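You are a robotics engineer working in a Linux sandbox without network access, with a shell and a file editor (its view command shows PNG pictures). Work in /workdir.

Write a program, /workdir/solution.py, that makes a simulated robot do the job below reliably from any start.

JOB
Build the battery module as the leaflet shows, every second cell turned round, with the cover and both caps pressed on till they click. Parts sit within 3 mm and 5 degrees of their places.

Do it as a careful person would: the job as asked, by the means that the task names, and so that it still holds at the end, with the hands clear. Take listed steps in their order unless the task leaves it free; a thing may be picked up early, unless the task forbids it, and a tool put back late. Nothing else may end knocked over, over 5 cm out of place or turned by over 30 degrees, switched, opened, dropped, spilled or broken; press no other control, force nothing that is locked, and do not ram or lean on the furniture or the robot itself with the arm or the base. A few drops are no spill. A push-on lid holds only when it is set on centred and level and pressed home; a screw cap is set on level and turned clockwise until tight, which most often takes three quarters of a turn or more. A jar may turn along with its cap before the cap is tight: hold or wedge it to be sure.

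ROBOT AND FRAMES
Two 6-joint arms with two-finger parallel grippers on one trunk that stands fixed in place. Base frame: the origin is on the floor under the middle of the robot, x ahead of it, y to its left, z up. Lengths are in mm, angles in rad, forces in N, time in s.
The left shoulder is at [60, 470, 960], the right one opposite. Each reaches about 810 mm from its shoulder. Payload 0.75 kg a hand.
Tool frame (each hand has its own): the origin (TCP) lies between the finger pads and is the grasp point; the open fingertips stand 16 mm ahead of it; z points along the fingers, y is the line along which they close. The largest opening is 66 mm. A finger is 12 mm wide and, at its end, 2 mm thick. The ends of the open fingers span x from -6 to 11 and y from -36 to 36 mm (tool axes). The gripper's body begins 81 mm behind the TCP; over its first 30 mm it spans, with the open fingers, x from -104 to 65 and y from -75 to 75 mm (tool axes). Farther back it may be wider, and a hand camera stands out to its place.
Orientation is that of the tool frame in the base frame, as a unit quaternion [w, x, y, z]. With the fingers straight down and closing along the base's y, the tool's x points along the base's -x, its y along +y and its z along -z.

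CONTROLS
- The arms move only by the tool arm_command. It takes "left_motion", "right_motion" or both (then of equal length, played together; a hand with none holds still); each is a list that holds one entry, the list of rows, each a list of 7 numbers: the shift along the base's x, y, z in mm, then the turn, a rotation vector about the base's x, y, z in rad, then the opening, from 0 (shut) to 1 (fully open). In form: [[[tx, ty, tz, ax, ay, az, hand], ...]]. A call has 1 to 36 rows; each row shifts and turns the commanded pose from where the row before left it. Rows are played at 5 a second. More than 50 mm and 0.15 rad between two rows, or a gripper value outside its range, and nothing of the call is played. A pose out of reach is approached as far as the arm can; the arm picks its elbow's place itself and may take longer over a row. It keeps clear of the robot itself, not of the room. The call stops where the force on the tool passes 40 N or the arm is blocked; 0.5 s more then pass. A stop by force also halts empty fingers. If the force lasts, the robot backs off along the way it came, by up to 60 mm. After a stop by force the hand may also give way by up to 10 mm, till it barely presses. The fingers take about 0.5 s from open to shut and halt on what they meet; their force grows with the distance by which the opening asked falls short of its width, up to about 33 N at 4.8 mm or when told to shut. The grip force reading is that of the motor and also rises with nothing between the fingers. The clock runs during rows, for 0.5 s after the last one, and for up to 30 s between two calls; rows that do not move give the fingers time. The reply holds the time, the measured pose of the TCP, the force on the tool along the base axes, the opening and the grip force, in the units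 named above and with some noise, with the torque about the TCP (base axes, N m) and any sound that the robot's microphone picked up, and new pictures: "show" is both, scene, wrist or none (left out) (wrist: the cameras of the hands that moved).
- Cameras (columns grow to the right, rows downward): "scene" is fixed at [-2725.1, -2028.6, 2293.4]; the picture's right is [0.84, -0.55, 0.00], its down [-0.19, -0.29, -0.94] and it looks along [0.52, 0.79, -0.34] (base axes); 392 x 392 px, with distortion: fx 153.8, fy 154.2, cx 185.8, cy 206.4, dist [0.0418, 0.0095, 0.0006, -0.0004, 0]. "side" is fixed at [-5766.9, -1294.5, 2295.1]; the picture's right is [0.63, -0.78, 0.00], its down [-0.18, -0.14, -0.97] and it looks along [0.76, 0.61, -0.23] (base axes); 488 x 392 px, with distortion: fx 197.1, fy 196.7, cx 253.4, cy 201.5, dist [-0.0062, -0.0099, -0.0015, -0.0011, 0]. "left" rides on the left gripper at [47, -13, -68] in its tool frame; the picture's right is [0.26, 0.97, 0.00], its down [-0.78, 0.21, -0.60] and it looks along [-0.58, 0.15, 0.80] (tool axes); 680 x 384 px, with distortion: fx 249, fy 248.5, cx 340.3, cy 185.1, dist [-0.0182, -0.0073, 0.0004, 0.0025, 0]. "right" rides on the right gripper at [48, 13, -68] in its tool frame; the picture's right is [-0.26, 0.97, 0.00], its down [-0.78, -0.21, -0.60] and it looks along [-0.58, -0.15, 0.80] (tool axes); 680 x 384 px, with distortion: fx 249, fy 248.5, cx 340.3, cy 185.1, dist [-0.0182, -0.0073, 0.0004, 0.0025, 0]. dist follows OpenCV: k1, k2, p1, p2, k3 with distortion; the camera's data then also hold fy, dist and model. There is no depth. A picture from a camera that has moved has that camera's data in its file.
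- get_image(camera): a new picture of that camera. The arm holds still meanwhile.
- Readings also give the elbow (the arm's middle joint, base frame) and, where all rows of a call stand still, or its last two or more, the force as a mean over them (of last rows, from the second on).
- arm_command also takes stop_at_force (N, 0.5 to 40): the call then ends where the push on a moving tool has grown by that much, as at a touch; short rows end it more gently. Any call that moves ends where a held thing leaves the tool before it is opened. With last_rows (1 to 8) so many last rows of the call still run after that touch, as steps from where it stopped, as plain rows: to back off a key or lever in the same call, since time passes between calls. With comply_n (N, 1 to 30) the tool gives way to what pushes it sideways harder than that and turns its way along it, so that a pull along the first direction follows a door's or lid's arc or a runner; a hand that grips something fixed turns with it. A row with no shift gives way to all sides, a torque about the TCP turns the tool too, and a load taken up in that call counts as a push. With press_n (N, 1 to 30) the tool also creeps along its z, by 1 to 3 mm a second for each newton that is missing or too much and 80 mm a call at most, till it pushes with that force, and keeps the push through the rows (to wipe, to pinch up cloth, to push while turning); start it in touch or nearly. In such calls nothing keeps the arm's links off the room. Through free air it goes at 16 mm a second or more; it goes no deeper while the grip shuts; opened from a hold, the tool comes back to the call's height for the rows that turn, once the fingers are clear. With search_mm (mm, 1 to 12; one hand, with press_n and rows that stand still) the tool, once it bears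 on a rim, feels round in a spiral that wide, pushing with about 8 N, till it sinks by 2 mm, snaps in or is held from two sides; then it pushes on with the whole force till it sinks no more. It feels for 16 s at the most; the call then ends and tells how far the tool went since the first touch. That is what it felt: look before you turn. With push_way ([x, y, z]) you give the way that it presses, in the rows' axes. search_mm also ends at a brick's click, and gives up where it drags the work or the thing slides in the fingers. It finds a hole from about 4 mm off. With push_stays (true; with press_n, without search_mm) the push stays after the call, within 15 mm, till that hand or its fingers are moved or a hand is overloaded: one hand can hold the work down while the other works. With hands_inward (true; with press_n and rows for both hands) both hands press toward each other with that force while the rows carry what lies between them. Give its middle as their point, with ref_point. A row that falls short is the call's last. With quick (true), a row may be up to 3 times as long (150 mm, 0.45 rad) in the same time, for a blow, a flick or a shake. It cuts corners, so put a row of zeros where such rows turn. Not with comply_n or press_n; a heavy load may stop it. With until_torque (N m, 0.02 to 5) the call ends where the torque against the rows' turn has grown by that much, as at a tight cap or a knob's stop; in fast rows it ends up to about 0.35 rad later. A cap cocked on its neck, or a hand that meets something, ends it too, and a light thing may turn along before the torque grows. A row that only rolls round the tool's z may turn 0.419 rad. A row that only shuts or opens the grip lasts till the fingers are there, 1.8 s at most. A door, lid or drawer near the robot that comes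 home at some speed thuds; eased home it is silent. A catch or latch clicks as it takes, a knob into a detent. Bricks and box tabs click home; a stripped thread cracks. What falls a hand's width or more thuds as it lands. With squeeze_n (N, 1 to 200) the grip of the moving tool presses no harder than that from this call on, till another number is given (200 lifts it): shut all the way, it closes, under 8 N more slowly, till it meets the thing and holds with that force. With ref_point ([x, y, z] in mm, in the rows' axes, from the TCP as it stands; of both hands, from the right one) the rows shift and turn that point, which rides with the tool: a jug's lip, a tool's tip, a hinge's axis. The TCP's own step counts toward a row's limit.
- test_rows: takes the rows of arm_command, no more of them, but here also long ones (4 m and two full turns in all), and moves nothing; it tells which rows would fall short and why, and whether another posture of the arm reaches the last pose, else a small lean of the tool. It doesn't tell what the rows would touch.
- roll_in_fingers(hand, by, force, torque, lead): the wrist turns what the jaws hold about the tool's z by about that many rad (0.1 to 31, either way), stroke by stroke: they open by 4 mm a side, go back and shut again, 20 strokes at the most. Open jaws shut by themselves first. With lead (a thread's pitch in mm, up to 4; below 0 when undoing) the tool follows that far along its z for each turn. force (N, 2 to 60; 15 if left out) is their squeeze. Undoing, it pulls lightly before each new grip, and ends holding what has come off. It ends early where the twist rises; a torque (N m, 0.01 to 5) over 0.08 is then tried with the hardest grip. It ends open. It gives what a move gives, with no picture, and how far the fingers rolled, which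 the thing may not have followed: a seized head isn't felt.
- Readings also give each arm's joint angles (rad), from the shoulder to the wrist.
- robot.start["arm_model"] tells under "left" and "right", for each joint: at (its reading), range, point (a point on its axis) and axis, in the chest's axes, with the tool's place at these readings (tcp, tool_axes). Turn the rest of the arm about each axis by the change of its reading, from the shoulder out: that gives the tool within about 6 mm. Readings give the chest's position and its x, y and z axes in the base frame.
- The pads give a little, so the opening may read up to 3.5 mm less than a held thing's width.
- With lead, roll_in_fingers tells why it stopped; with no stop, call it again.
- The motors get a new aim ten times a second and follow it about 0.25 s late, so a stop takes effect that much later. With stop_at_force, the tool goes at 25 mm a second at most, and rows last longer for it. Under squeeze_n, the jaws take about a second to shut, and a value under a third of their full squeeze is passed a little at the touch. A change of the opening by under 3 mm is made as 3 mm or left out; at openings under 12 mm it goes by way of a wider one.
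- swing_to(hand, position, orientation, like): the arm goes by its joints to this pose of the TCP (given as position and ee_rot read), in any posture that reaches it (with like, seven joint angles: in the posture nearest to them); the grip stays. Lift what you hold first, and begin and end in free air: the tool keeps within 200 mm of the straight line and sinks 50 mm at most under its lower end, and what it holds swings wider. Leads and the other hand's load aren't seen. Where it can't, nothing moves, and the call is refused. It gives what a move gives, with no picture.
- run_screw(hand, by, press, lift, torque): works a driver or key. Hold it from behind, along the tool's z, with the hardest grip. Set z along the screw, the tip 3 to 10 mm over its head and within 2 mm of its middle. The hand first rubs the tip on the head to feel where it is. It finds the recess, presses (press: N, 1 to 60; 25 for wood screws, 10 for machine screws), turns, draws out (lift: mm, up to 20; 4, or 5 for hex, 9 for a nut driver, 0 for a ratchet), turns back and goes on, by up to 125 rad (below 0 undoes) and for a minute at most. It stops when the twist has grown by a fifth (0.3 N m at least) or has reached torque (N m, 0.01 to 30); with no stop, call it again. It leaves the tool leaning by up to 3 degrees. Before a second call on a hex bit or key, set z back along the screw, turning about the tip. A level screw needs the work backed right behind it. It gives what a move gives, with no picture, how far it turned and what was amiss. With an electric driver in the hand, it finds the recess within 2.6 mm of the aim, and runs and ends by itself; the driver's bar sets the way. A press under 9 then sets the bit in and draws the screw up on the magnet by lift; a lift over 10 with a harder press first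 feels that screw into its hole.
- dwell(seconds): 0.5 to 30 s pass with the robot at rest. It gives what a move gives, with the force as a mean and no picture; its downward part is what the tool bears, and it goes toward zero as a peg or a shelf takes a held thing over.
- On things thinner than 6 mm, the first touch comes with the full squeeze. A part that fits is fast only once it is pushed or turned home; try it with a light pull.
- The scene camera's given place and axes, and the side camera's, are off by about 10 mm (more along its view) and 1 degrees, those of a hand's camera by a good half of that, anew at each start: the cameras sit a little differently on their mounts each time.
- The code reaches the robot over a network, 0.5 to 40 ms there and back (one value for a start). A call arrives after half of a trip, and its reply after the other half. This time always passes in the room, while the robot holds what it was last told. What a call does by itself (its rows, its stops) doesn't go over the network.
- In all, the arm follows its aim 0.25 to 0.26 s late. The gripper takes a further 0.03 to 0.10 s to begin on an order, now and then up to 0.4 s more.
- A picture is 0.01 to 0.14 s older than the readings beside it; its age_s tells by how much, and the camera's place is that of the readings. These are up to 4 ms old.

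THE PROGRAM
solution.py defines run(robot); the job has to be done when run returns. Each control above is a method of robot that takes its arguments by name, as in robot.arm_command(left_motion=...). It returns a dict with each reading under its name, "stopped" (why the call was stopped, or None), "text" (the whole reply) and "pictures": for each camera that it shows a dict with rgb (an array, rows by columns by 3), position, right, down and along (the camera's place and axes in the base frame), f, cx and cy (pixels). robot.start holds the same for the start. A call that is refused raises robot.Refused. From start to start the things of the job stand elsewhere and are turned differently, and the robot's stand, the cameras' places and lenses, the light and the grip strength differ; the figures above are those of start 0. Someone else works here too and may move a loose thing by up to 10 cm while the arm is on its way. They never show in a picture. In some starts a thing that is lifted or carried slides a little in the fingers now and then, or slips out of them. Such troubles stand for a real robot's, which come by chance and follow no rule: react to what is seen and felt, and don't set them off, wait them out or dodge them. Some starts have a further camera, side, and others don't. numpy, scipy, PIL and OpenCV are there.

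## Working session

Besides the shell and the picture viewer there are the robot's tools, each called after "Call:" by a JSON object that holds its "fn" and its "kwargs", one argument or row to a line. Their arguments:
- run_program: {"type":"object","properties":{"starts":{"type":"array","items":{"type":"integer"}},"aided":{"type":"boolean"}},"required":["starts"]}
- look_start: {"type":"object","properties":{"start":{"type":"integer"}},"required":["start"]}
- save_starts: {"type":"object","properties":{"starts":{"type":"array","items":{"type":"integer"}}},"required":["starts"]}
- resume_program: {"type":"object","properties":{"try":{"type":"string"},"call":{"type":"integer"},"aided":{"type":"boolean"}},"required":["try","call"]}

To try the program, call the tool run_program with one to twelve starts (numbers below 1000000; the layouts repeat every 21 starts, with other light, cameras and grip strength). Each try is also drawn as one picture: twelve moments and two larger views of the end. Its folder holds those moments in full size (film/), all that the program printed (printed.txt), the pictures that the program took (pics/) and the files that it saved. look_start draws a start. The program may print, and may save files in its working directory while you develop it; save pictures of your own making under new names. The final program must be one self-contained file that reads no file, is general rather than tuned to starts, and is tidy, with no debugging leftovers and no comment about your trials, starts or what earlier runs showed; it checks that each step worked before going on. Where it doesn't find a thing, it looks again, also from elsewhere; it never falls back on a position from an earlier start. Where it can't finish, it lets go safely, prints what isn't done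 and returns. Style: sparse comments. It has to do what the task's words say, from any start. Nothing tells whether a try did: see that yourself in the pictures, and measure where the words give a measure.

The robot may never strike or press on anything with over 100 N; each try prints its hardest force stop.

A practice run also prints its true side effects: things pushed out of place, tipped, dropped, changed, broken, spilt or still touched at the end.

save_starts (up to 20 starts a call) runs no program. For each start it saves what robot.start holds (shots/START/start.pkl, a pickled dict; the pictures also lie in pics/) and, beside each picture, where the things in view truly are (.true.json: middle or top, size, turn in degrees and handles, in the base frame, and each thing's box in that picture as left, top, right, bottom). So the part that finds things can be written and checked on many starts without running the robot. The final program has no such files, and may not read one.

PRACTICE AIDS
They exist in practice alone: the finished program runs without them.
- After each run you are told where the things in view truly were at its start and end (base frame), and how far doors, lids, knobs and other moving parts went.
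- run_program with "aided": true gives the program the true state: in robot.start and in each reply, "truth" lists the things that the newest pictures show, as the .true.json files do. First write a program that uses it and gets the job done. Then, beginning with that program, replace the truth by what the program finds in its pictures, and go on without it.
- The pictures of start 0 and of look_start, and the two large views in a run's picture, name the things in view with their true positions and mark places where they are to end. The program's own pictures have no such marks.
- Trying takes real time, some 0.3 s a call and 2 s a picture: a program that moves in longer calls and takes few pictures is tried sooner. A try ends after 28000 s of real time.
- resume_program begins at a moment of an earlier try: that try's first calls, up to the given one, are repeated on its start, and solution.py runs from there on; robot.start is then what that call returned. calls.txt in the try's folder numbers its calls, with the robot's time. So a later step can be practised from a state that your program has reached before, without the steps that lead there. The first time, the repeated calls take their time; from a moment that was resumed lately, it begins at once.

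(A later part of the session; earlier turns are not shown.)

Call:
{"fn": "run_program", "kwargs": {
  "starts": [3066,3067,3068,3069,3070,3071,3072,3073,3074,3075]
}}

```text
start 3066: the program ran to its end; ended at 1444 s after 490 calls; force stops 0; side effects: none; picture: runs/067_start3066/film.png
truly, at the start (base frame, mm): slim prismatic cell middle [449.0, -65.0, 795.0], turned -32.0 degrees; slim prismatic cell middle [677.0, 109.0, 795.0], turned -117.0 degrees; slim prismatic cell middle [436.0, 177.0, 795.0], turned -96.0 degrees; slim prismatic cell middle [605.0, 213.0, 795.0], turned -159.0 degrees; cell separator middle [592.0, -257.0, 792.0], turned -115.0 degrees; push-on link middle [524.0, -452.0, 748.0], turned 65.0 degrees; cell separator middle [566.0, -311.0, 792.0], turned -115.0 degrees; push-on link middle [518.0, -602.0, 748.0], turned -163.0 degrees; cell separator middle [540.0, -366.0, 792.0], turned -115.0 degrees; push-on link middle [305.0, -344.0, 748.0], turned -25.0 degrees; module cover middle [780.0, -486.0, 765.0], turned 38.0 degrees; black terminal cap middle [532.0, 250.0, 751.0], turned 69.0 degrees; red terminal cap middle [567.0, 347.0, 751.0], turned -137.0 degrees; module case middle [555.0, -100.0, 798.0], turned -90.0 degrees; separator stand middle [566.0, -311.0, 755.0], turned -115.0 degrees
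truly, at the end (base frame, mm): slim prismatic cell middle [555.0, -50.0, 808.0], turned -90.0 degrees; slim prismatic cell middle [554.0, -150.0, 808.0], turned 90.0 degrees; slim prismatic cell middle [555.0, -117.0, 808.0], turned -90.0 degrees; slim prismatic cell middle [554.0, -84.0, 808.0], turned 90.0 degrees; cell separator middle [554.0, -67.0, 819.0], turned -90.0 degrees; cell separator middle [556.0, -101.0, 819.0], turned -90.0 degrees; cell separator middle [555.0, -134.0, 819.0], turned -90.0 degrees; module cover middle [555.0, -100.0, 866.0], turned -90.0 degrees; red terminal cap middle [525.0, -150.0, 878.0], turned 164.0 degrees; separator stand middle [566.0, -312.0, 755.0], turned -116.0 degrees
The battery module is built.

start 3067: the program ran to its end; ended at 1415 s after 480 calls; force stops 0; side effects: none; picture: runs/067_start3067/film.png
truly, at the start (base frame, mm): slim prismatic cell middle [448.0, -62.0, 795.0], turned 31.0 degrees; slim prismatic cell middle [513.0, 94.0, 795.0], turned 57.0 degrees; slim prismatic cell middle [610.0, 181.0, 795.0], turned 83.0 degrees; slim prismatic cell middle [394.0, 146.0, 795.0], turned -175.0 degrees; cell separator middle [480.0, -228.0, 792.0], turned -93.0 degrees; push-on link middle [727.0, -321.0, 748.0], turned 35.0 degrees; cell separator middle [477.0, -288.0, 792.0], turned -93.0 degrees; push-on link middle [567.0, -427.0, 748.0], turned 78.0 degrees; cell separator middle [474.0, -348.0, 792.0], turned -93.0 degrees; push-on link middle [632.0, -469.0, 748.0], turned 59.0 degrees; module cover middle [698.0, -186.0, 765.0], turned 82.0 degrees; black terminal cap middle [644.0, 350.0, 751.0], turned 110.0 degrees; red terminal cap middle [589.0, 379.0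, 751.0], turned 125.0 degrees; module case middle [555.0, -100.0, 798.0], turned -90.0 degrees; separator stand middle [477.0, -288.0, 755.0], turned -93.0 degrees
truly, at the end (base frame, mm): slim prismatic cell middle [554.0, -50.0, 808.0], turned -90.0 degrees; slim prismatic cell middle [554.0, -83.0, 808.0], turned 90.0 degrees; slim prismatic cell middle [554.0, -149.0, 808.0], turned 90.0 degrees; slim prismatic cell middle [554.0, -116.0, 808.0], turned -90.0 degrees; cell separator middle [554.0, -67.0, 819.0], turned -91.0 degrees; cell separator middle [554.0, -133.0, 819.0], turned -90.0 degrees; cell separator middle [555.0, -100.0, 819.0], turned 90.0 degrees; module cover middle [555.0, -100.0, 866.0], turned -90.0 degrees; black terminal cap middle [525.0, -50.0, 878.0], turned 20.0 degrees; red terminal cap middle [524.0, -149.0, 878.0], turned 64.0 degrees; separator stand middle [477.0, -288.0, 755.0], turned -94.0 degrees
The battery module is built.

start 3068: the program ran to its end; ended at 1287 s after 412 calls; force stops 0; side effects: none; picture: runs/067_start3068/film.png
truly, at the start (base frame, mm): slim prismatic cell middle [291.0, -44.0, 795.0], turned -170.0 degrees; slim prismatic cell middle [414.0, 171.0, 795.0], turned 43.0 degrees; slim prismatic cell middle [614.0, 115.0, 795.0], turned -75.0 degrees; slim prismatic cell middle [495.0, 346.0, 795.0], turned 4.0 degrees; cell separator middle [399.0, -160.0, 792.0], turned -77.0 degrees; push-on link middle [592.0, -476.0, 748.0], turned 100.0 degrees; cell separator middle [412.0, -219.0, 792.0], turned -77.0 degrees; push-on link middle [314.0, -385.0, 748.0], turned -85.0 degrees; cell separator middle [425.0, -277.0, 792.0], turned -77.0 degrees; push-on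 link middle [380.0, -382.0, 748.0], turned -127.0 degrees; module cover middle [581.0, -231.0, 765.0], turned -55.0 degrees; black terminal cap middle [468.0, 482.0, 751.0], turned -20.0 degrees; red terminal cap middle [676.0, 283.0, 751.0], turned -38.0 degrees; separator stand middle [412.0, -219.0, 755.0], turned -77.0 degrees; module case middle [455.0, 0.0, 798.0], turned -90.0 degrees
truly, at the end (base frame, mm): slim prismatic cell middle [454.0, -50.0, 808.0], turned 90.0 degrees; module cover middle [454.0, 0.0, 866.0], turned -90.0 degrees; black terminal cap middle [424.0, 50.0, 878.0], turned -109.0 degrees; red terminal cap middle [425.0, -49.0, 878.0], turned -97.0 degrees; separator stand middle [411.0, -221.0, 755.0], turned -78.0 degrees
The battery module is built.

start 3069: the program ran to its end; ended at 1655 s after 590 calls; force stops 0; side effects: none; picture: runs/067_start3069/film.png
truly, at the start (base frame, mm): slim prismatic cell middle [704.0, -183.0, 795.0], turned 41.0 degrees; slim prismatic cell middle [595.0, 159.0, 795.0], turned -161.0 degrees; slim prismatic cell middle [491.0, 113.0, 795.0], turned -170.0 degrees; slim prismatic cell middle [435.0, 243.0, 795.0], turned 31.0 degrees; cell separator middle [540.0, -314.0, 792.0], turned -80.0 degrees; push-on link middle [518.0, -537.0, 748.0], turned -90.0 degrees; cell separator middle [551.0, -373.0, 792.0], turned -80.0 degrees; push-on link middle [386.0, -331.0, 748.0], turned 18.0 degrees; cell separator middle [561.0, -432.0, 792.0], turned -80.0 degrees; push-on link middle [433.0, -460.0, 748.0], turned 56.0 degrees; module cover middle [760.0, -400.0, 765.0], turned -133.0 degrees; black terminal cap middle [524.0, 362.0, 751.0], turned 180.0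 degrees; red terminal cap middle [560.0, 423.0, 751.0], turned 134.0 degrees; module case middle [555.0, -100.0, 798.0], turned -90.0 degrees
truly, at the end (base frame, mm): slim prismatic cell middle [554.0, -151.0, 808.0], turned 90.0 degrees; slim prismatic cell middle [554.0, -85.0, 808.0], turned 90.0 degrees; slim prismatic cell middle [554.0, -118.0, 808.0], turned -90.0 degrees; slim prismatic cell middle [555.0, -51.0, 808.0], turned -90.0 degrees; cell separator middle [555.0, -68.0, 819.0], turned -90.0 degrees; cell separator middle [554.0, -133.0, 819.0], turned -90.0 degrees; cell separator middle [554.0, -101.0, 819.0], turned -90.0 degrees; module cover middle [555.0, -101.0, 866.0], turned -90.0 degrees; black terminal cap middle [525.0, -51.0, 878.0], turned 29.0 degrees; red terminal cap middle [525.0, -150.0, 878.0], turned 72.0 degrees; separator stand middle [551.0, -373.0, 755.0], turned -80.0 degrees
The battery module is built.

start 3070: the program ran to its end; ended at 1372 s after 449 calls; force stops 0; side effects: none; picture: runs/067_start3070/film.png
truly, at the start (base frame, mm): slim prismatic cell middle [349.0, -73.0, 795.0], turned 22.0 degrees; slim prismatic cell middle [560.0, 134.0, 795.0], turned -2.0 degrees; slim prismatic cell middle [362.0, 105.0, 795.0], turned 27.0 degrees; slim prismatic cell middle [480.0, 248.0, 795.0], turned -3.0 degrees; cell separator middle [448.0, -280.0, 792.0], turned -83.0 degrees; push-on link middle [742.0, -471.0, 748.0], turned 155.0 degrees; cell separator middle [455.0, -339.0, 792.0], turned -83.0 degrees; push-on link middle [411.0, -167.0, 748.0], turned 173.0 degrees; cell separator middle [463.0, -399.0, 792.0], turned -83.0 degrees; push-on link middle [664.0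, -485.0, 748.0], turned -168.0 degrees; module cover middle [645.0, -345.0, 765.0], turned 101.0 degrees; black terminal cap middle [416.0, 285.0, 751.0], turned 76.0 degrees; red terminal cap middle [470.0, 380.0, 751.0], turned 176.0 degrees; module case middle [505.0, -100.0, 798.0], turned -90.0 degrees; separator stand middle [455.0, -339.0, 755.0], turned -83.0 degrees
truly, at the end (base frame, mm): slim prismatic cell middle [504.0, -50.0, 808.0], turned -90.0 degrees; slim prismatic cell middle [505.0, -150.0, 808.0], turned 90.0 degrees; slim prismatic cell middle [505.0, -117.0, 808.0], turned -90.0 degrees; slim prismatic cell middle [504.0, -84.0, 808.0], turned 90.0 degrees; cell separator middle [506.0, -66.0, 819.0], turned -90.0 degrees; cell separator middle [504.0, -101.0, 819.0], turned -90.0 degrees; cell separator middle [506.0, -132.0, 819.0], turned -90.0 degrees; module cover middle [505.0, -100.0, 866.0], turned -90.0 degrees; black terminal cap middle [475.0, -50.0, 878.0], turned -74.0 degrees; red terminal cap middle [474.0, -149.0, 878.0], turned 25.0 degrees; separator stand middle [455.0, -339.0, 755.0], turned -83.0 degrees
The battery module is built.

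start 3071: the program ran to its end; ended at 1387 s after 474 calls; force stops 0; side effects: none; picture: runs/067_start3071/film.png
truly, at the start (base frame, mm): slim prismatic cell middle [415.0, -47.0, 795.0], turned -22.0 degrees; slim prismatic cell middle [497.0, 90.0, 795.0], turned -19.0 degrees; slim prismatic cell middle [395.0, 143.0, 795.0], turned -73.0 degrees; slim prismatic cell middle [454.0, 264.0, 795.0], turned -76.0 degrees; cell separator middle [516.0, -249.0, 792.0], turned -84.0 degrees; push-on link middle [415.0, -242.0, 748.0], turned -114.0 degrees; cell separator middle [523.0, -309.0, 792.0], turned -84.0 degrees; push-on link middle [432.0, -389.0, 748.0], turned 78.0 degrees; cell separator middle [529.0, -369.0, 792.0], turned -84.0 degrees; push-on link middle [579.0, -453.0, 748.0], turned -118.0 degrees; module cover middle [728.0, -311.0, 765.0], turned -77.0 degrees; black terminal cap middle [558.0, 156.0, 751.0], turned -37.0 degrees; red terminal cap middle [505.0, 408.0, 751.0], turned 15.0 degrees; module case middle [555.0, -100.0, 798.0], turned -90.0 degrees; separator stand middle [523.0, -309.0, 755.0], turned -84.0 degrees
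truly, at the end (base frame, mm): slim prismatic cell middle [555.0, -50.0, 808.0], turned -90.0 degrees; slim prismatic cell middle [554.0, -150.0, 808.0], turned 90.0 degrees; slim prismatic cell middle [554.0, -84.0, 808.0], turned 90.0 degrees; slim prismatic cell middle [555.0, -117.0, 808.0], turned -90.0 degrees; cell separator middle [555.0, -68.0, 819.0], turned -90.0 degrees; cell separator middle [554.0, -101.0, 819.0], turned -90.0 degrees; cell separator middle [554.0, -132.0, 819.0], turned -90.0 degrees; module cover middle [555.0, -100.0, 866.0], turned -90.0 degrees; black terminal cap middle [524.0, -50.0, 878.0], turned -6.0 degrees; red terminal cap middle [525.0, -149.0, 878.0], turned -136.0 degrees; separator stand middle [523.0, -310.0, 755.0], turned -84.0 degrees
The battery module is built.

start 3072: the program ran to its end; ended at 1351 s after 446 calls; force stops 0; side effects: none; picture: runs/067_start3072/film.png
truly, at the start (base frame, mm): slim prismatic cell middle [379.0, 79.0, 795.0], turned -81.0 degrees; slim prismatic cell middle [630.0, 182.0, 795.0], turned -167.0 degrees; slim prismatic cell middle [455.0, 163.0, 795.0], turned -94.0 degrees; slim prismatic cell middle [430.0, 288.0, 795.0], turned 143.0 degrees; cell separator middle [481.0, -250.0, 792.0], turned -85.0 degrees; push-on link middle [405.0, -199.0, 748.0], turned 81.0 degrees; cell separator middle [485.0, -310.0, 792.0], turned -85.0 degrees; push-on link middle [619.0, -138.0, 748.0], turned 29.0 degrees; cell separator middle [490.0, -370.0, 792.0], turned -85.0 degrees; push-on link middle [286.0, -272.0, 748.0], turned 138.0 degrees; module cover middle [653.0, -334.0, 765.0], turned 73.0 degrees; black terminal cap middle [567.0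, 310.0, 751.0], turned 166.0 degrees; red terminal cap middle [535.0, 388.0, 751.0], turned -124.0 degrees; module case middle [505.0, -50.0, 798.0], turned -90.0 degrees; separator stand middle [485.0, -310.0, 755.0], turned -85.0 degrees
truly, at the end (base frame, mm): slim prismatic cell middle [505.0, -67.0, 808.0], turned -90.0 degrees; slim prismatic cell middle [504.0, -100.0, 808.0], turned 90.0 degrees; slim prismatic cell middle [504.0, -33.0, 808.0], turned 90.0 degrees; slim prismatic cell middle [504.0, 0.0, 808.0], turned -90.0 degrees; cell separator middle [504.0, -51.0, 819.0], turned -90.0 degrees; cell separator middle [505.0, -84.0, 819.0], turned -90.0 degrees; module cover middle [504.0, -50.0, 866.0], turned -90.0 degrees; black terminal cap middle [475.0, 0.0, 878.0], turned -161.0 degrees; red terminal cap middle [474.0, -99.0, 878.0], turned 87.0 degrees; separator stand middle [485.0, -311.0, 755.0], turned -86.0 degrees
The battery module is built.

start 3073: the program ran to its end; ended at 1166 s after 366 calls; force stops 0; side effects: none; picture: runs/067_start3073/film.png
truly, at the start (base frame, mm): slim prismatic cell middle [607.0, -171.0, 795.0], turned 125.0 degrees; slim prismatic cell middle [475.0, -2.0, 795.0], turned -68.0 degrees; slim prismatic cell middle [532.0, 97.0, 795.0], turned -163.0 degrees; slim prismatic cell middle [358.0, 110.0, 795.0], turned -114.0 degrees; cell separator middle [430.0, -389.0, 792.0], turned -111.0 degrees; push-on link middle [272.0, -323.0, 748.0], turned 166.0 degrees; cell separator middle [409.0, -445.0, 792.0], turned -111.0 degrees; push-on link middle [302.0, -240.0, 748.0], turned -130.0 degrees; cell separator middle [388.0, -502.0, 792.0], turned -111.0 degrees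; push-on link middle [557.0, -314.0, 748.0], turned -24.0 degrees; module cover middle [582.0, -525.0, 765.0], turned -50.0 degrees; black terminal cap middle [389.0, 268.0, 751.0], turned -88.0 degrees; red terminal cap middle [599.0, 173.0, 751.0], turned -92.0 degrees; module case middle [455.0, -200.0, 798.0], turned -90.0 degrees; separator stand middle [409.0, -445.0, 755.0], turned -111.0 degrees
truly, at the end (base frame, mm): slim prismatic cell middle [454.0, -217.0, 808.0], turned -90.0 degrees; slim prismatic cell middle [454.0, -150.0, 808.0], turned -90.0 degrees; slim prismatic cell middle [454.0, -184.0, 808.0], turned 90.0 degrees; slim prismatic cell middle [280.0, 87.0, 796.0], turned 78.0 degrees; cell separator middle [430.0, -389.0, 792.0], turned -111.0 degrees; push-on link middle [272.0, -323.0, 748.0], turned 166.0 degrees; cell separator middle [409.0, -445.0, 792.0], turned -111.0 degrees; push-on link middle [302.0, -240.0, 748.0], turned -130.0 degrees; cell separator middle [388.0, -502.0, 792.0], turned -111.0 degrees; push-on link middle [557.0, -314.0, 748.0], turned -24.0 degrees; module cover middle [582.0, -525.0, 765.0], turned -50.0 degrees; black terminal cap middle [389.0, 268.0, 751.0], turned -88.0 degrees; red terminal cap middle [599.0, 173.0, 751.0], turned -92.0 degrees; separator stand middle [409.0, -445.0, 755.0], turned -111.0 degrees; module case middle [454.0, -200.0, 798.0], turned -90.0 degrees
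Stopped: the cell 4 does not get into its place
Not done: cell 4, separator 1, separator 2, separator 3, link 1-2, link 3-4, link 2-3, cover, black cap, red cap

start 3074: the program ran to its end; ended at 1314 s after 452 calls; force stops 0; side effects: none; picture: runs/067_start3074/film.png
truly, at the start (base frame, mm): slim prismatic cell middle [412.0, -11.0, 795.0], turned -15.0 degrees; slim prismatic cell middle [575.0, 108.0, 795.0], turned 70.0 degrees; slim prismatic cell middle [629.0, 236.0, 795.0], turned -98.0 degrees; slim prismatic cell middle [627.0, 345.0, 795.0], turned -74.0 degrees; cell separator middle [570.0, -245.0, 792.0], turned -96.0 degrees; push-on link middle [322.0, -140.0, 748.0], turned -84.0 degrees; cell separator middle [564.0, -305.0, 792.0], turned -96.0 degrees; push-on link middle [534.0, -512.0, 748.0], turned -28.0 degrees; cell separator middle [557.0, -365.0, 792.0], turned -96.0 degrees; push-on link middle [378.0, -391.0, 748.0], turned -12.0 degrees; module cover middle [709.0, -492.0, 765.0], turned 171.0 degrees; black terminal cap middle [440.0, 466.0, 751.0], turned 141.0 degrees; red terminal cap middle [401.0, 245.0, 751.0], turned 134.0 degrees; module case middle [505.0, -50.0, 798.0], turned -90.0 degrees; separator stand middle [564.0, -305.0, 755.0], turned -96.0 degrees
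truly, at the end (base frame, mm): slim prismatic cell middle [505.0, -66.0, 808.0], turned -90.0 degrees; slim prismatic cell middle [504.0, -100.0, 808.0], turned 90.0 degrees; slim prismatic cell middle [504.0, -33.0, 808.0], turned 90.0 degrees; slim prismatic cell middle [504.0, 0.0, 808.0], turned -90.0 degrees; cell separator middle [504.0, -49.0, 819.0], turned -90.0 degrees; cell separator middle [506.0, -82.0, 819.0], turned -90.0 degrees; module cover middle [504.0, -50.0, 866.0], turned -90.0 degrees; black terminal cap middle [475.0, 0.0, 878.0], turned -38.0 degrees; red terminal cap middle [474.0, -99.0, 878.0], turned -16.0 degrees; separator stand middle [564.0, -306.0, 755.0], turned -96.0 degrees
The battery module is built.

start 3075: the program ran to its end; ended at 1364 s after 444 calls; force stops 0; side effects: none; picture: runs/067_start3075/film.png
truly, at the start (base frame, mm): slim prismatic cell middle [387.0, -185.0, 795.0], turned -148.0 degrees; slim prismatic cell middle [660.0, 72.0, 795.0], turned -156.0 degrees; slim prismatic cell middle [412.0, 144.0, 795.0], turned -114.0 degrees; slim prismatic cell middle [541.0, 115.0, 795.0], turned -76.0 degrees; cell separator middle [509.0, -339.0, 792.0], turned -66.0 degrees; cell separator middle [534.0, -394.0, 792.0], turned -66.0 degrees; cell separator middle [558.0, -449.0, 792.0], turned -66.0 degrees; module cover middle [601.0, -647.0, 765.0], turned 105.0 degrees; black terminal cap middle [634.0, 217.0, 751.0], turned -141.0 degrees; module case middle [555.0, -150.0, 798.0], turned -90.0 degrees
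truly, at the end (base frame, mm): slim prismatic cell middle [554.0, -100.0, 808.0], turned -90.0 degrees; slim prismatic cell middle [554.0, -134.0, 808.0], turned 90.0 degrees; cell separator middle [556.0, -119.0, 819.0], turned -90.0 degrees; module cover middle [555.0, -150.0, 866.0], turned -90.0 degrees; red terminal cap middle [525.0, -200.0, 878.0], turned -78.0 degrees; separator stand middle [534.0, -394.0, 755.0], turned -66.0 degrees
The battery module is built.
```

```bash
cd /workdir; cmp solution.py /tmp/final_067.py && echo same; cp /tmp/final_067.py dev/final_067.py; cat /tmp/t_links2.py; timeout 200 python3 /tmp/t_links2.py link /tmp/links.png runs/067_start*
```

```text
same
import sys,glob,json,re
import numpy as np,cv2
from PIL import Image,ImageDraw
CASE={0:(555,-100),1:(555,-100),2:(455,0),3:(555,-100),4:(505,-100),5:(555,-100),6:(505,-50),7:(455,-200),8:(505,-50),9:(555,-150),10:(605,-50),11:(555,-150),12:(505,-50),13:(455,-100),14:(505,-250),15:(455,-50),16:(555,0),17:(505,0),18:(555,0),19:(555,-100),20:(555,-100)}
def proj(c,P):
    d=np.atleast_2d(P)-c['position']; z=d@c['along']
    return np.c_[c['cx']+c['f']*(d@c['right'])/z,c['cy']+c['fy']*(d@c['down'])/z],z
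mode,out=sys.argv[1:3]; tiles=[]
for r in sys.argv[3:]:
    s=int(re.search(r'start(\d+)',r).group(1)); x,y=CASE[s%21]
    best=None
    files=sorted(glob.glob(r+'/pics/*_left.png')+glob.glob(r+'/pics/*_right.png'),key=lambda f:int(f.split('/')[-1].split('_')[0]))
    for k,f in enumerate(files):
        c=json.load(open(f[:-3]+'json'))
        P=np.array([(x+30,y+33,858),(x-30,y,858),(x+30,y-33,858)] if mode=='link' else [(x-30,y+49.5,885),(x-30,y-49.5,885)],float)
        uv,z=proj(c,P)
        if z.min()<40 or z.max()>330 or (uv<10).any() or (uv>(670,374)).any(): continue
        im=np.array(Image.open(f).convert('RGB')); h=cv2.cvtColor(im,cv2.COLOR_RGB2HSV).astype(int)
        def frac(m,i,mm):
            R=int(mm*249/z[i]); u,v=uv[i].astype(int); return m[max(v-R,0):v+R,max(u-R,0):u+R].mean()
        if mode=='link':
            m=(h[...,0]>5)&(h[...,0]<25)&(h[...,1]>70)&(h[...,2]>90)
            sc=min(frac(m,i,18) for i in range(3)); ok=sc>0.1
        else:
            red=((h[...,0]<6)|(h[...,0]>172))&(h[...,1]>120)
            sc=frac(red,1,22); dark=frac(h[...,2]<80,0,22); ok=sc>0.12 and dark<0.6 and k>len(files)-8
        if ok: best=(f,uv.mean(0),z.mean())
    if best is None: print(s,'none'); continue
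    f,c,z=best; R=int(85*249/z)
    t=Image.open(f).convert('RGB').crop((int(c[0])-R,int(c[1])-R,int(c[0])+R,int(c[1])+R)).resize((300,300),Image.LANCZOS)
    ImageDraw.Draw(t).text((3,3),f"{s} {f.split('/')[-1]}",fill=(255,0,255)); tiles.append(t)
cols=6 if len(tiles)>12 else 4
M=Image.new('RGB',(300*cols,300*((len(tiles)+cols-1)//cols)))
for k,t in enumerate(tiles): M.paste(t,(k%cols*300,k//cols*300))
M.save(out)
3073 none
```

View /workdir/runs/067_start3073/film.png

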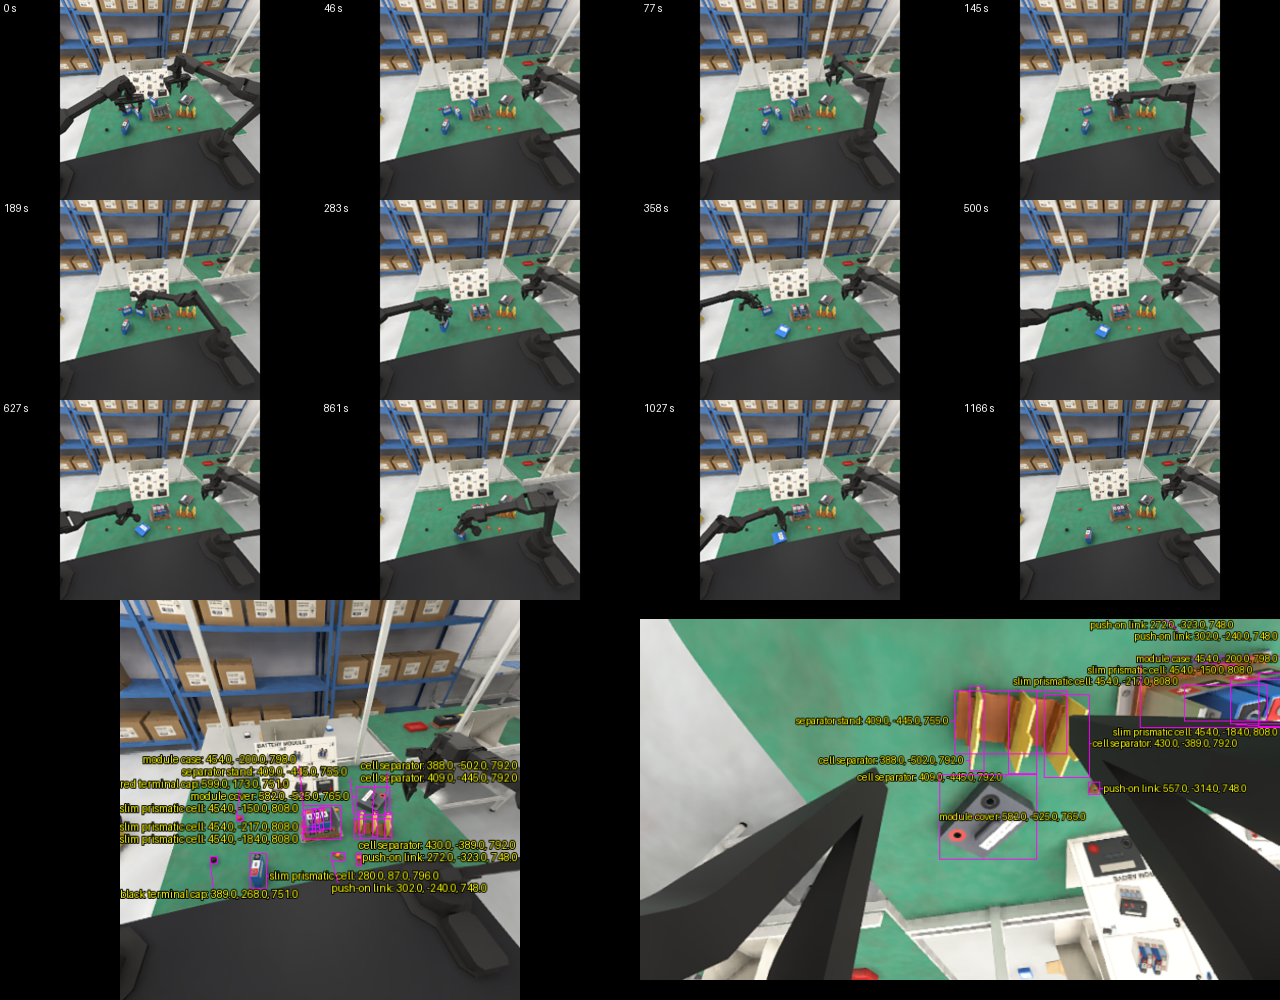

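View /tmp/links.png

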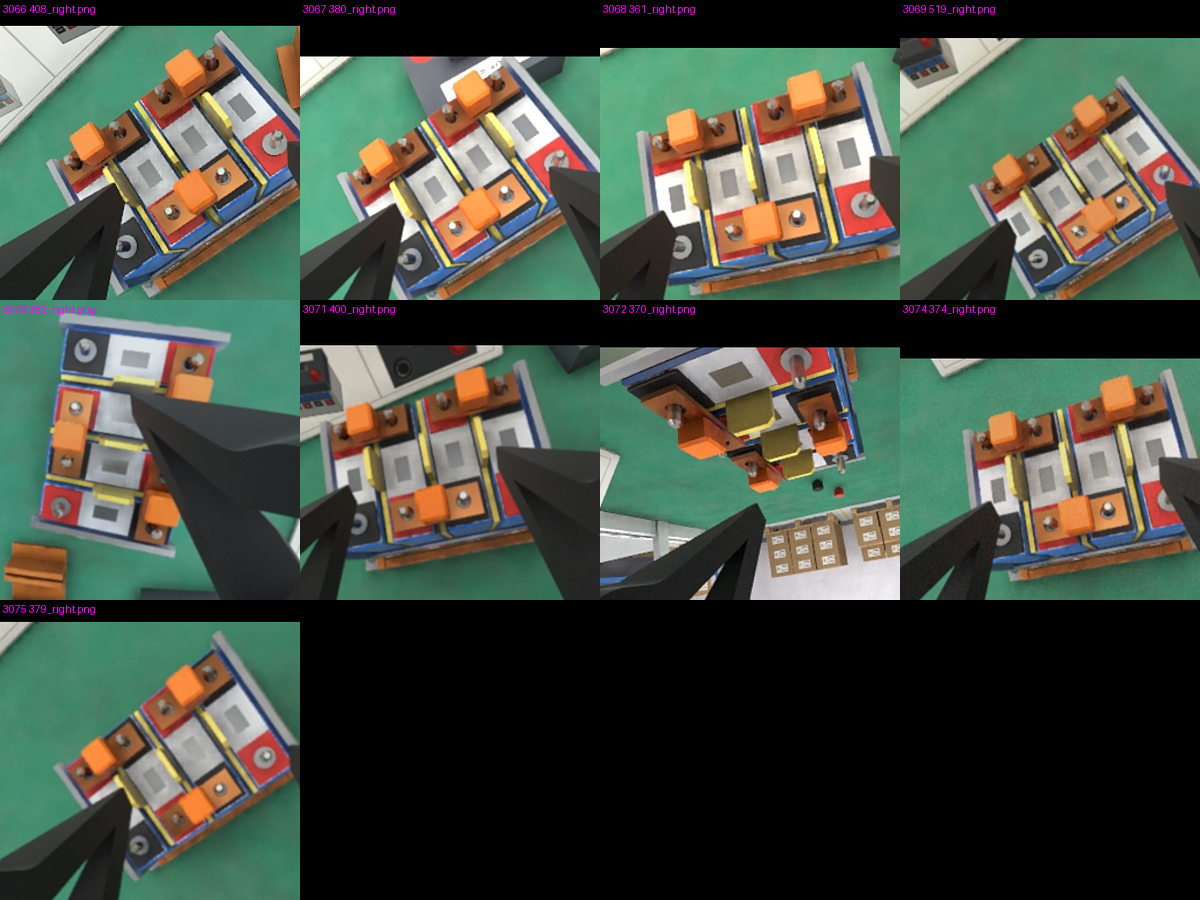

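```bash
cd /workdir; python3 /tmp/t_links2.py cap /tmp/caps.png runs/067_start*; for d in runs/067_start*; do cmp -s $d/solution.py solution.py && echo -n "same " ; echo "$d $(stat -c %w $d | cut -c12-16) $(grep -ci -E 'thud' $d/calls.txt) thuds, $(grep -ci 'click' $d/calls.txt) clicks"; done; stat -c '%y' solution.py; head -5 runs/067_start3073/calls.txt | cut -c1-250; grep -i -E 'thud|left the|slip' runs/067_start*/calls.txt | cut -c1-220 | head -20
```

```text
3066 none
3067 none
3070 none
3071 none
3073 none
3074 none
3075 none
same runs/067_start3066 03:56 0 thuds, 0 clicks
same runs/067_start3067 03:57 0 thuds, 0 clicks
same runs/067_start3068 03:56 0 thuds, 0 clicks
same runs/067_start3069 03:56 0 thuds, 0 clicks
same runs/067_start3070 03:56 0 thuds, 0 clicks
same runs/067_start3071 03:57 0 thuds, 0 clicks
same runs/067_start3072 03:56 0 thuds, 0 clicks
same runs/067_start3073 03:56 0 thuds, 0 clicks
same runs/067_start3074 03:56 0 thuds, 0 clicks
same runs/067_start3075 03:56 0 thuds, 0 clicks
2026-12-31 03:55:27.957790002 +0000
1 2.3 s swing_to
2 3.9 s swing_to
3 5.9 s arm_command
4 9.2 s arm_command
5 12.2 s arm_command
```

View /tmp/caps.png

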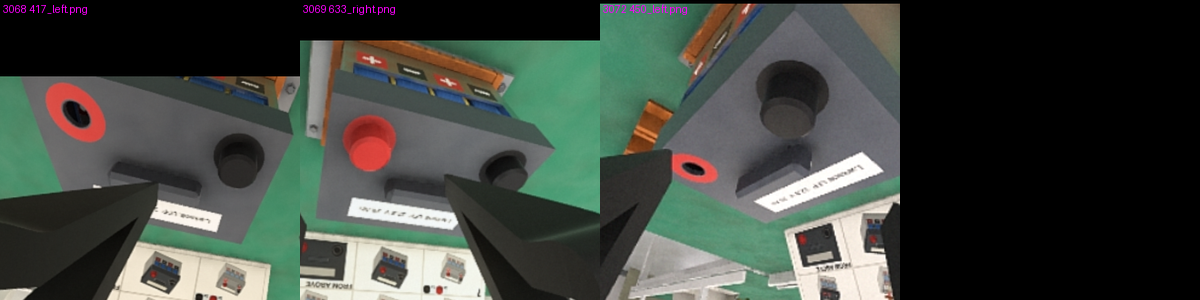

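```bash
cd /workdir; cat dev/mont.py; P(){ ls runs/067_start$1/pics/*_left.png runs/067_start$1/pics/*_right.png | sort -t/ -k4 -n; }
python3 dev/mont.py /tmp/m72.png 4 0.6 0 $(P 3072 | awk -F/ '{n=$4+0; if(n>=318 && n<=385) print}' | tail -20)
python3 dev/mont.py /tmp/mcaps.png 4 0.6 0 $(P 3066 | tail -8) $(P 3075 | tail -8)
python3 dev/mont.py /tmp/m73.png 4 0.55 0 $(P 3073 | awk -F/ '{n=$4+0; if(n>=75 && n<=135) print}' | head -24)
awk '$2>270 && $2<370' runs/067_start3073/calls.txt | sed -n '1p;$p'
```

```text
import sys
from PIL import Image, ImageDraw
import numpy as np
# usage: mont.py out cols scale rot files...
out,cols,scale,rot=sys.argv[1],int(sys.argv[2]),float(sys.argv[3]),int(sys.argv[4])
ims=[]
for f in sys.argv[5:]:
    im=Image.open(f).convert('RGB').rotate(rot,expand=True)
    im=im.resize((int(im.width*scale),int(im.height*scale)),Image.LANCZOS)
    ImageDraw.Draw(im).text((3,3),f.split('/')[-1],fill=(255,0,255))
    ims.append(im)
w=max(i.width for i in ims);h=max(i.height for i in ims)
rows=(len(ims)+cols-1)//cols
M=Image.new('RGB',(w*cols,h*rows))
for k,i in enumerate(ims): M.paste(i,((k%cols)*w,(k//cols)*h))
M.save(out)
74 270.9 s arm_command
110 369.9 s arm_command
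```

View /tmp/m72.png

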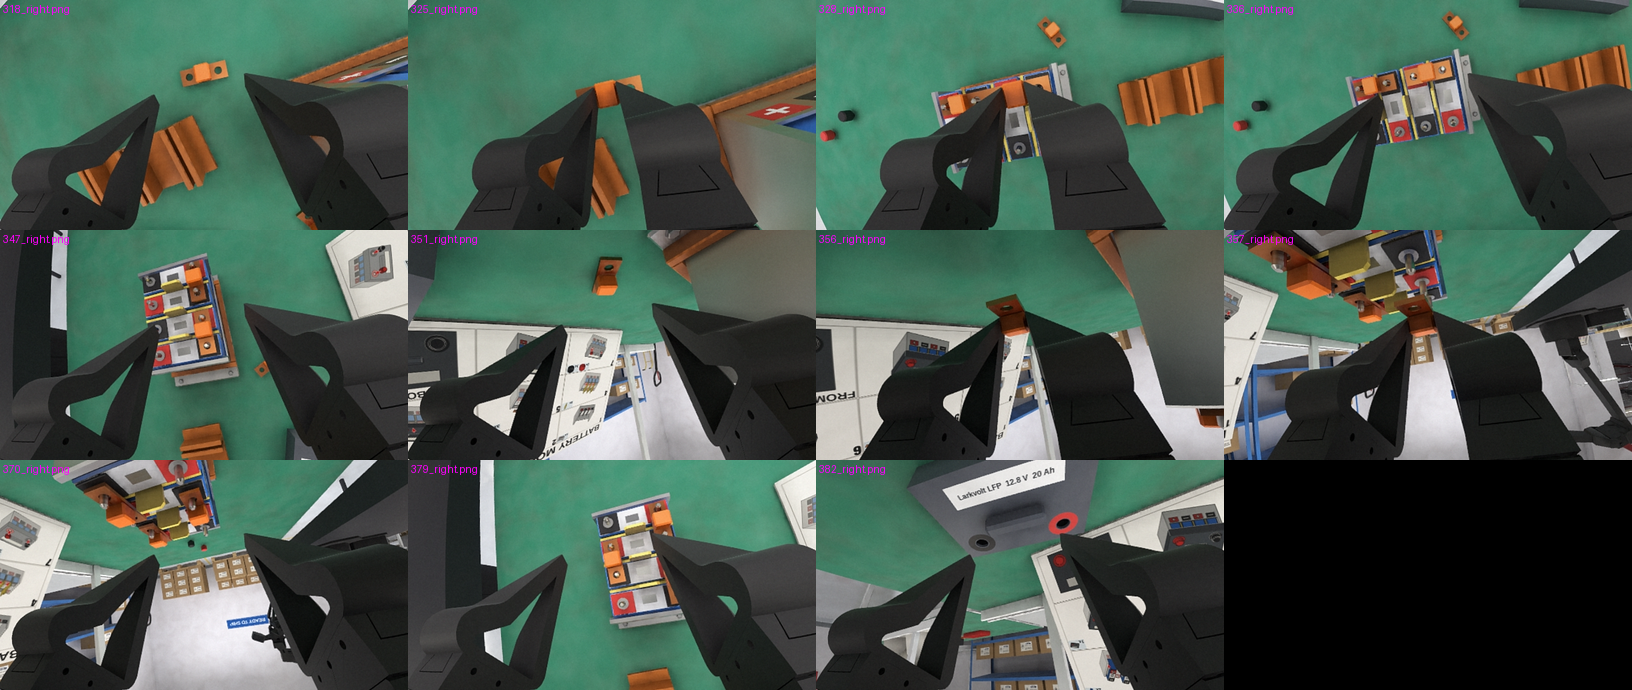

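View /tmp/mcaps.png

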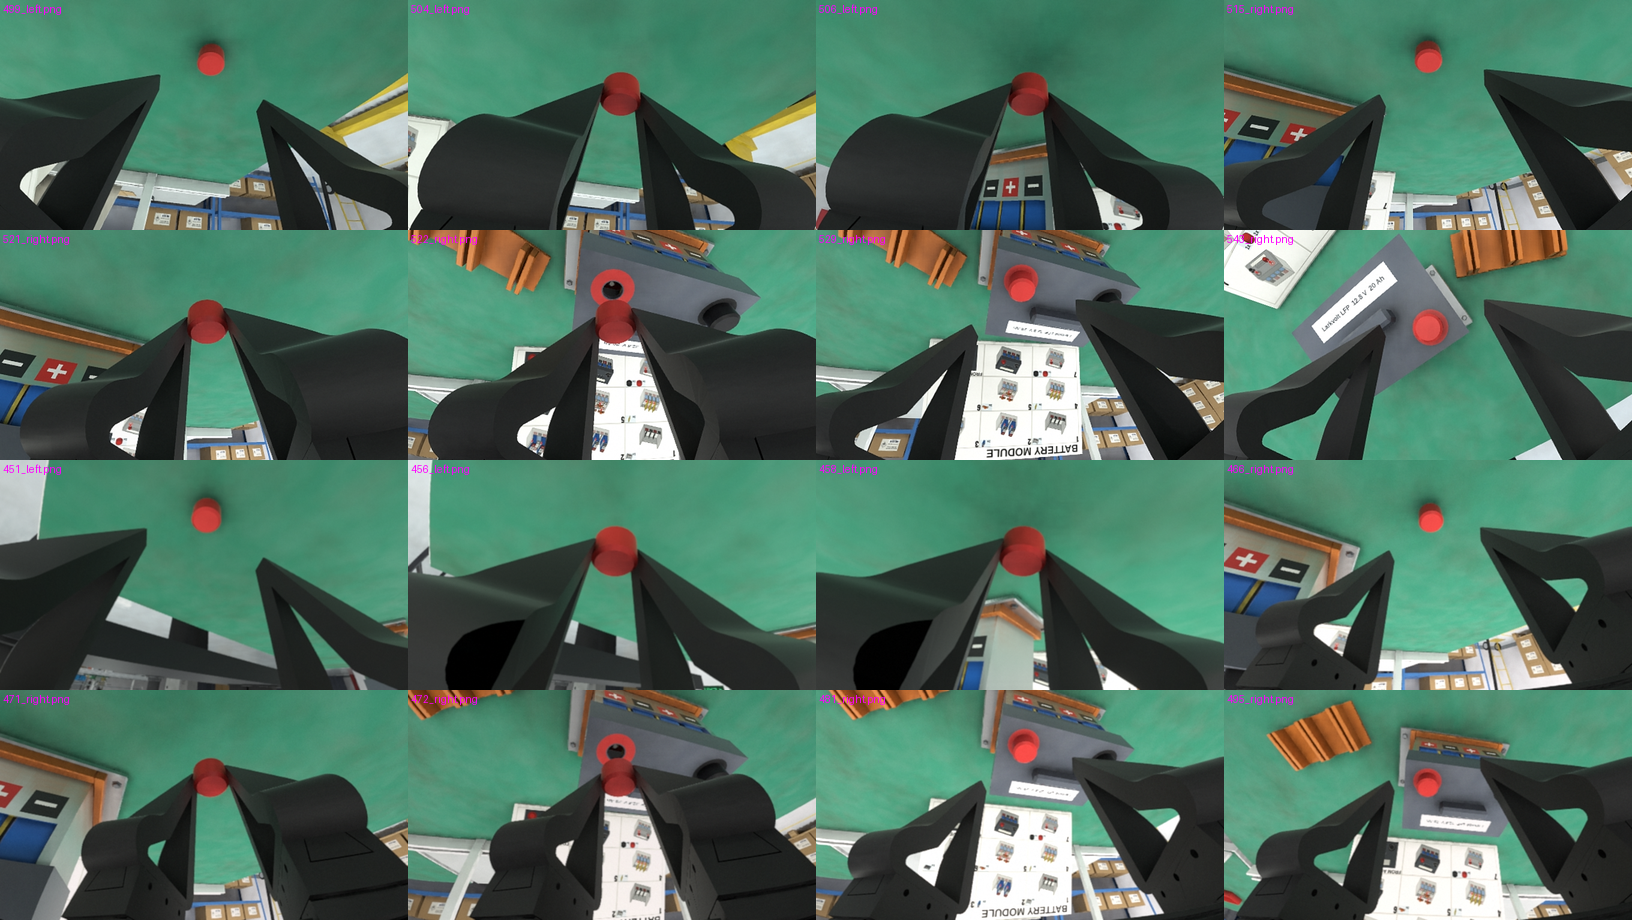

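View /tmp/m73.png

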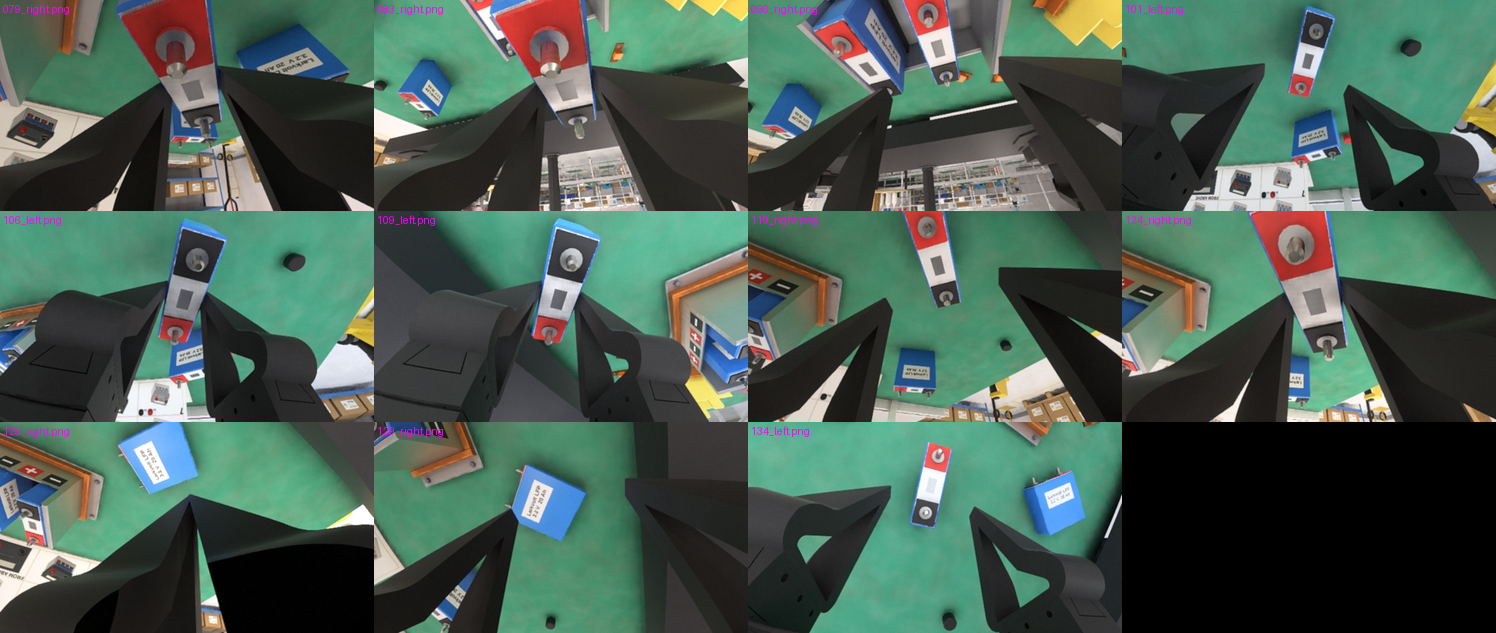

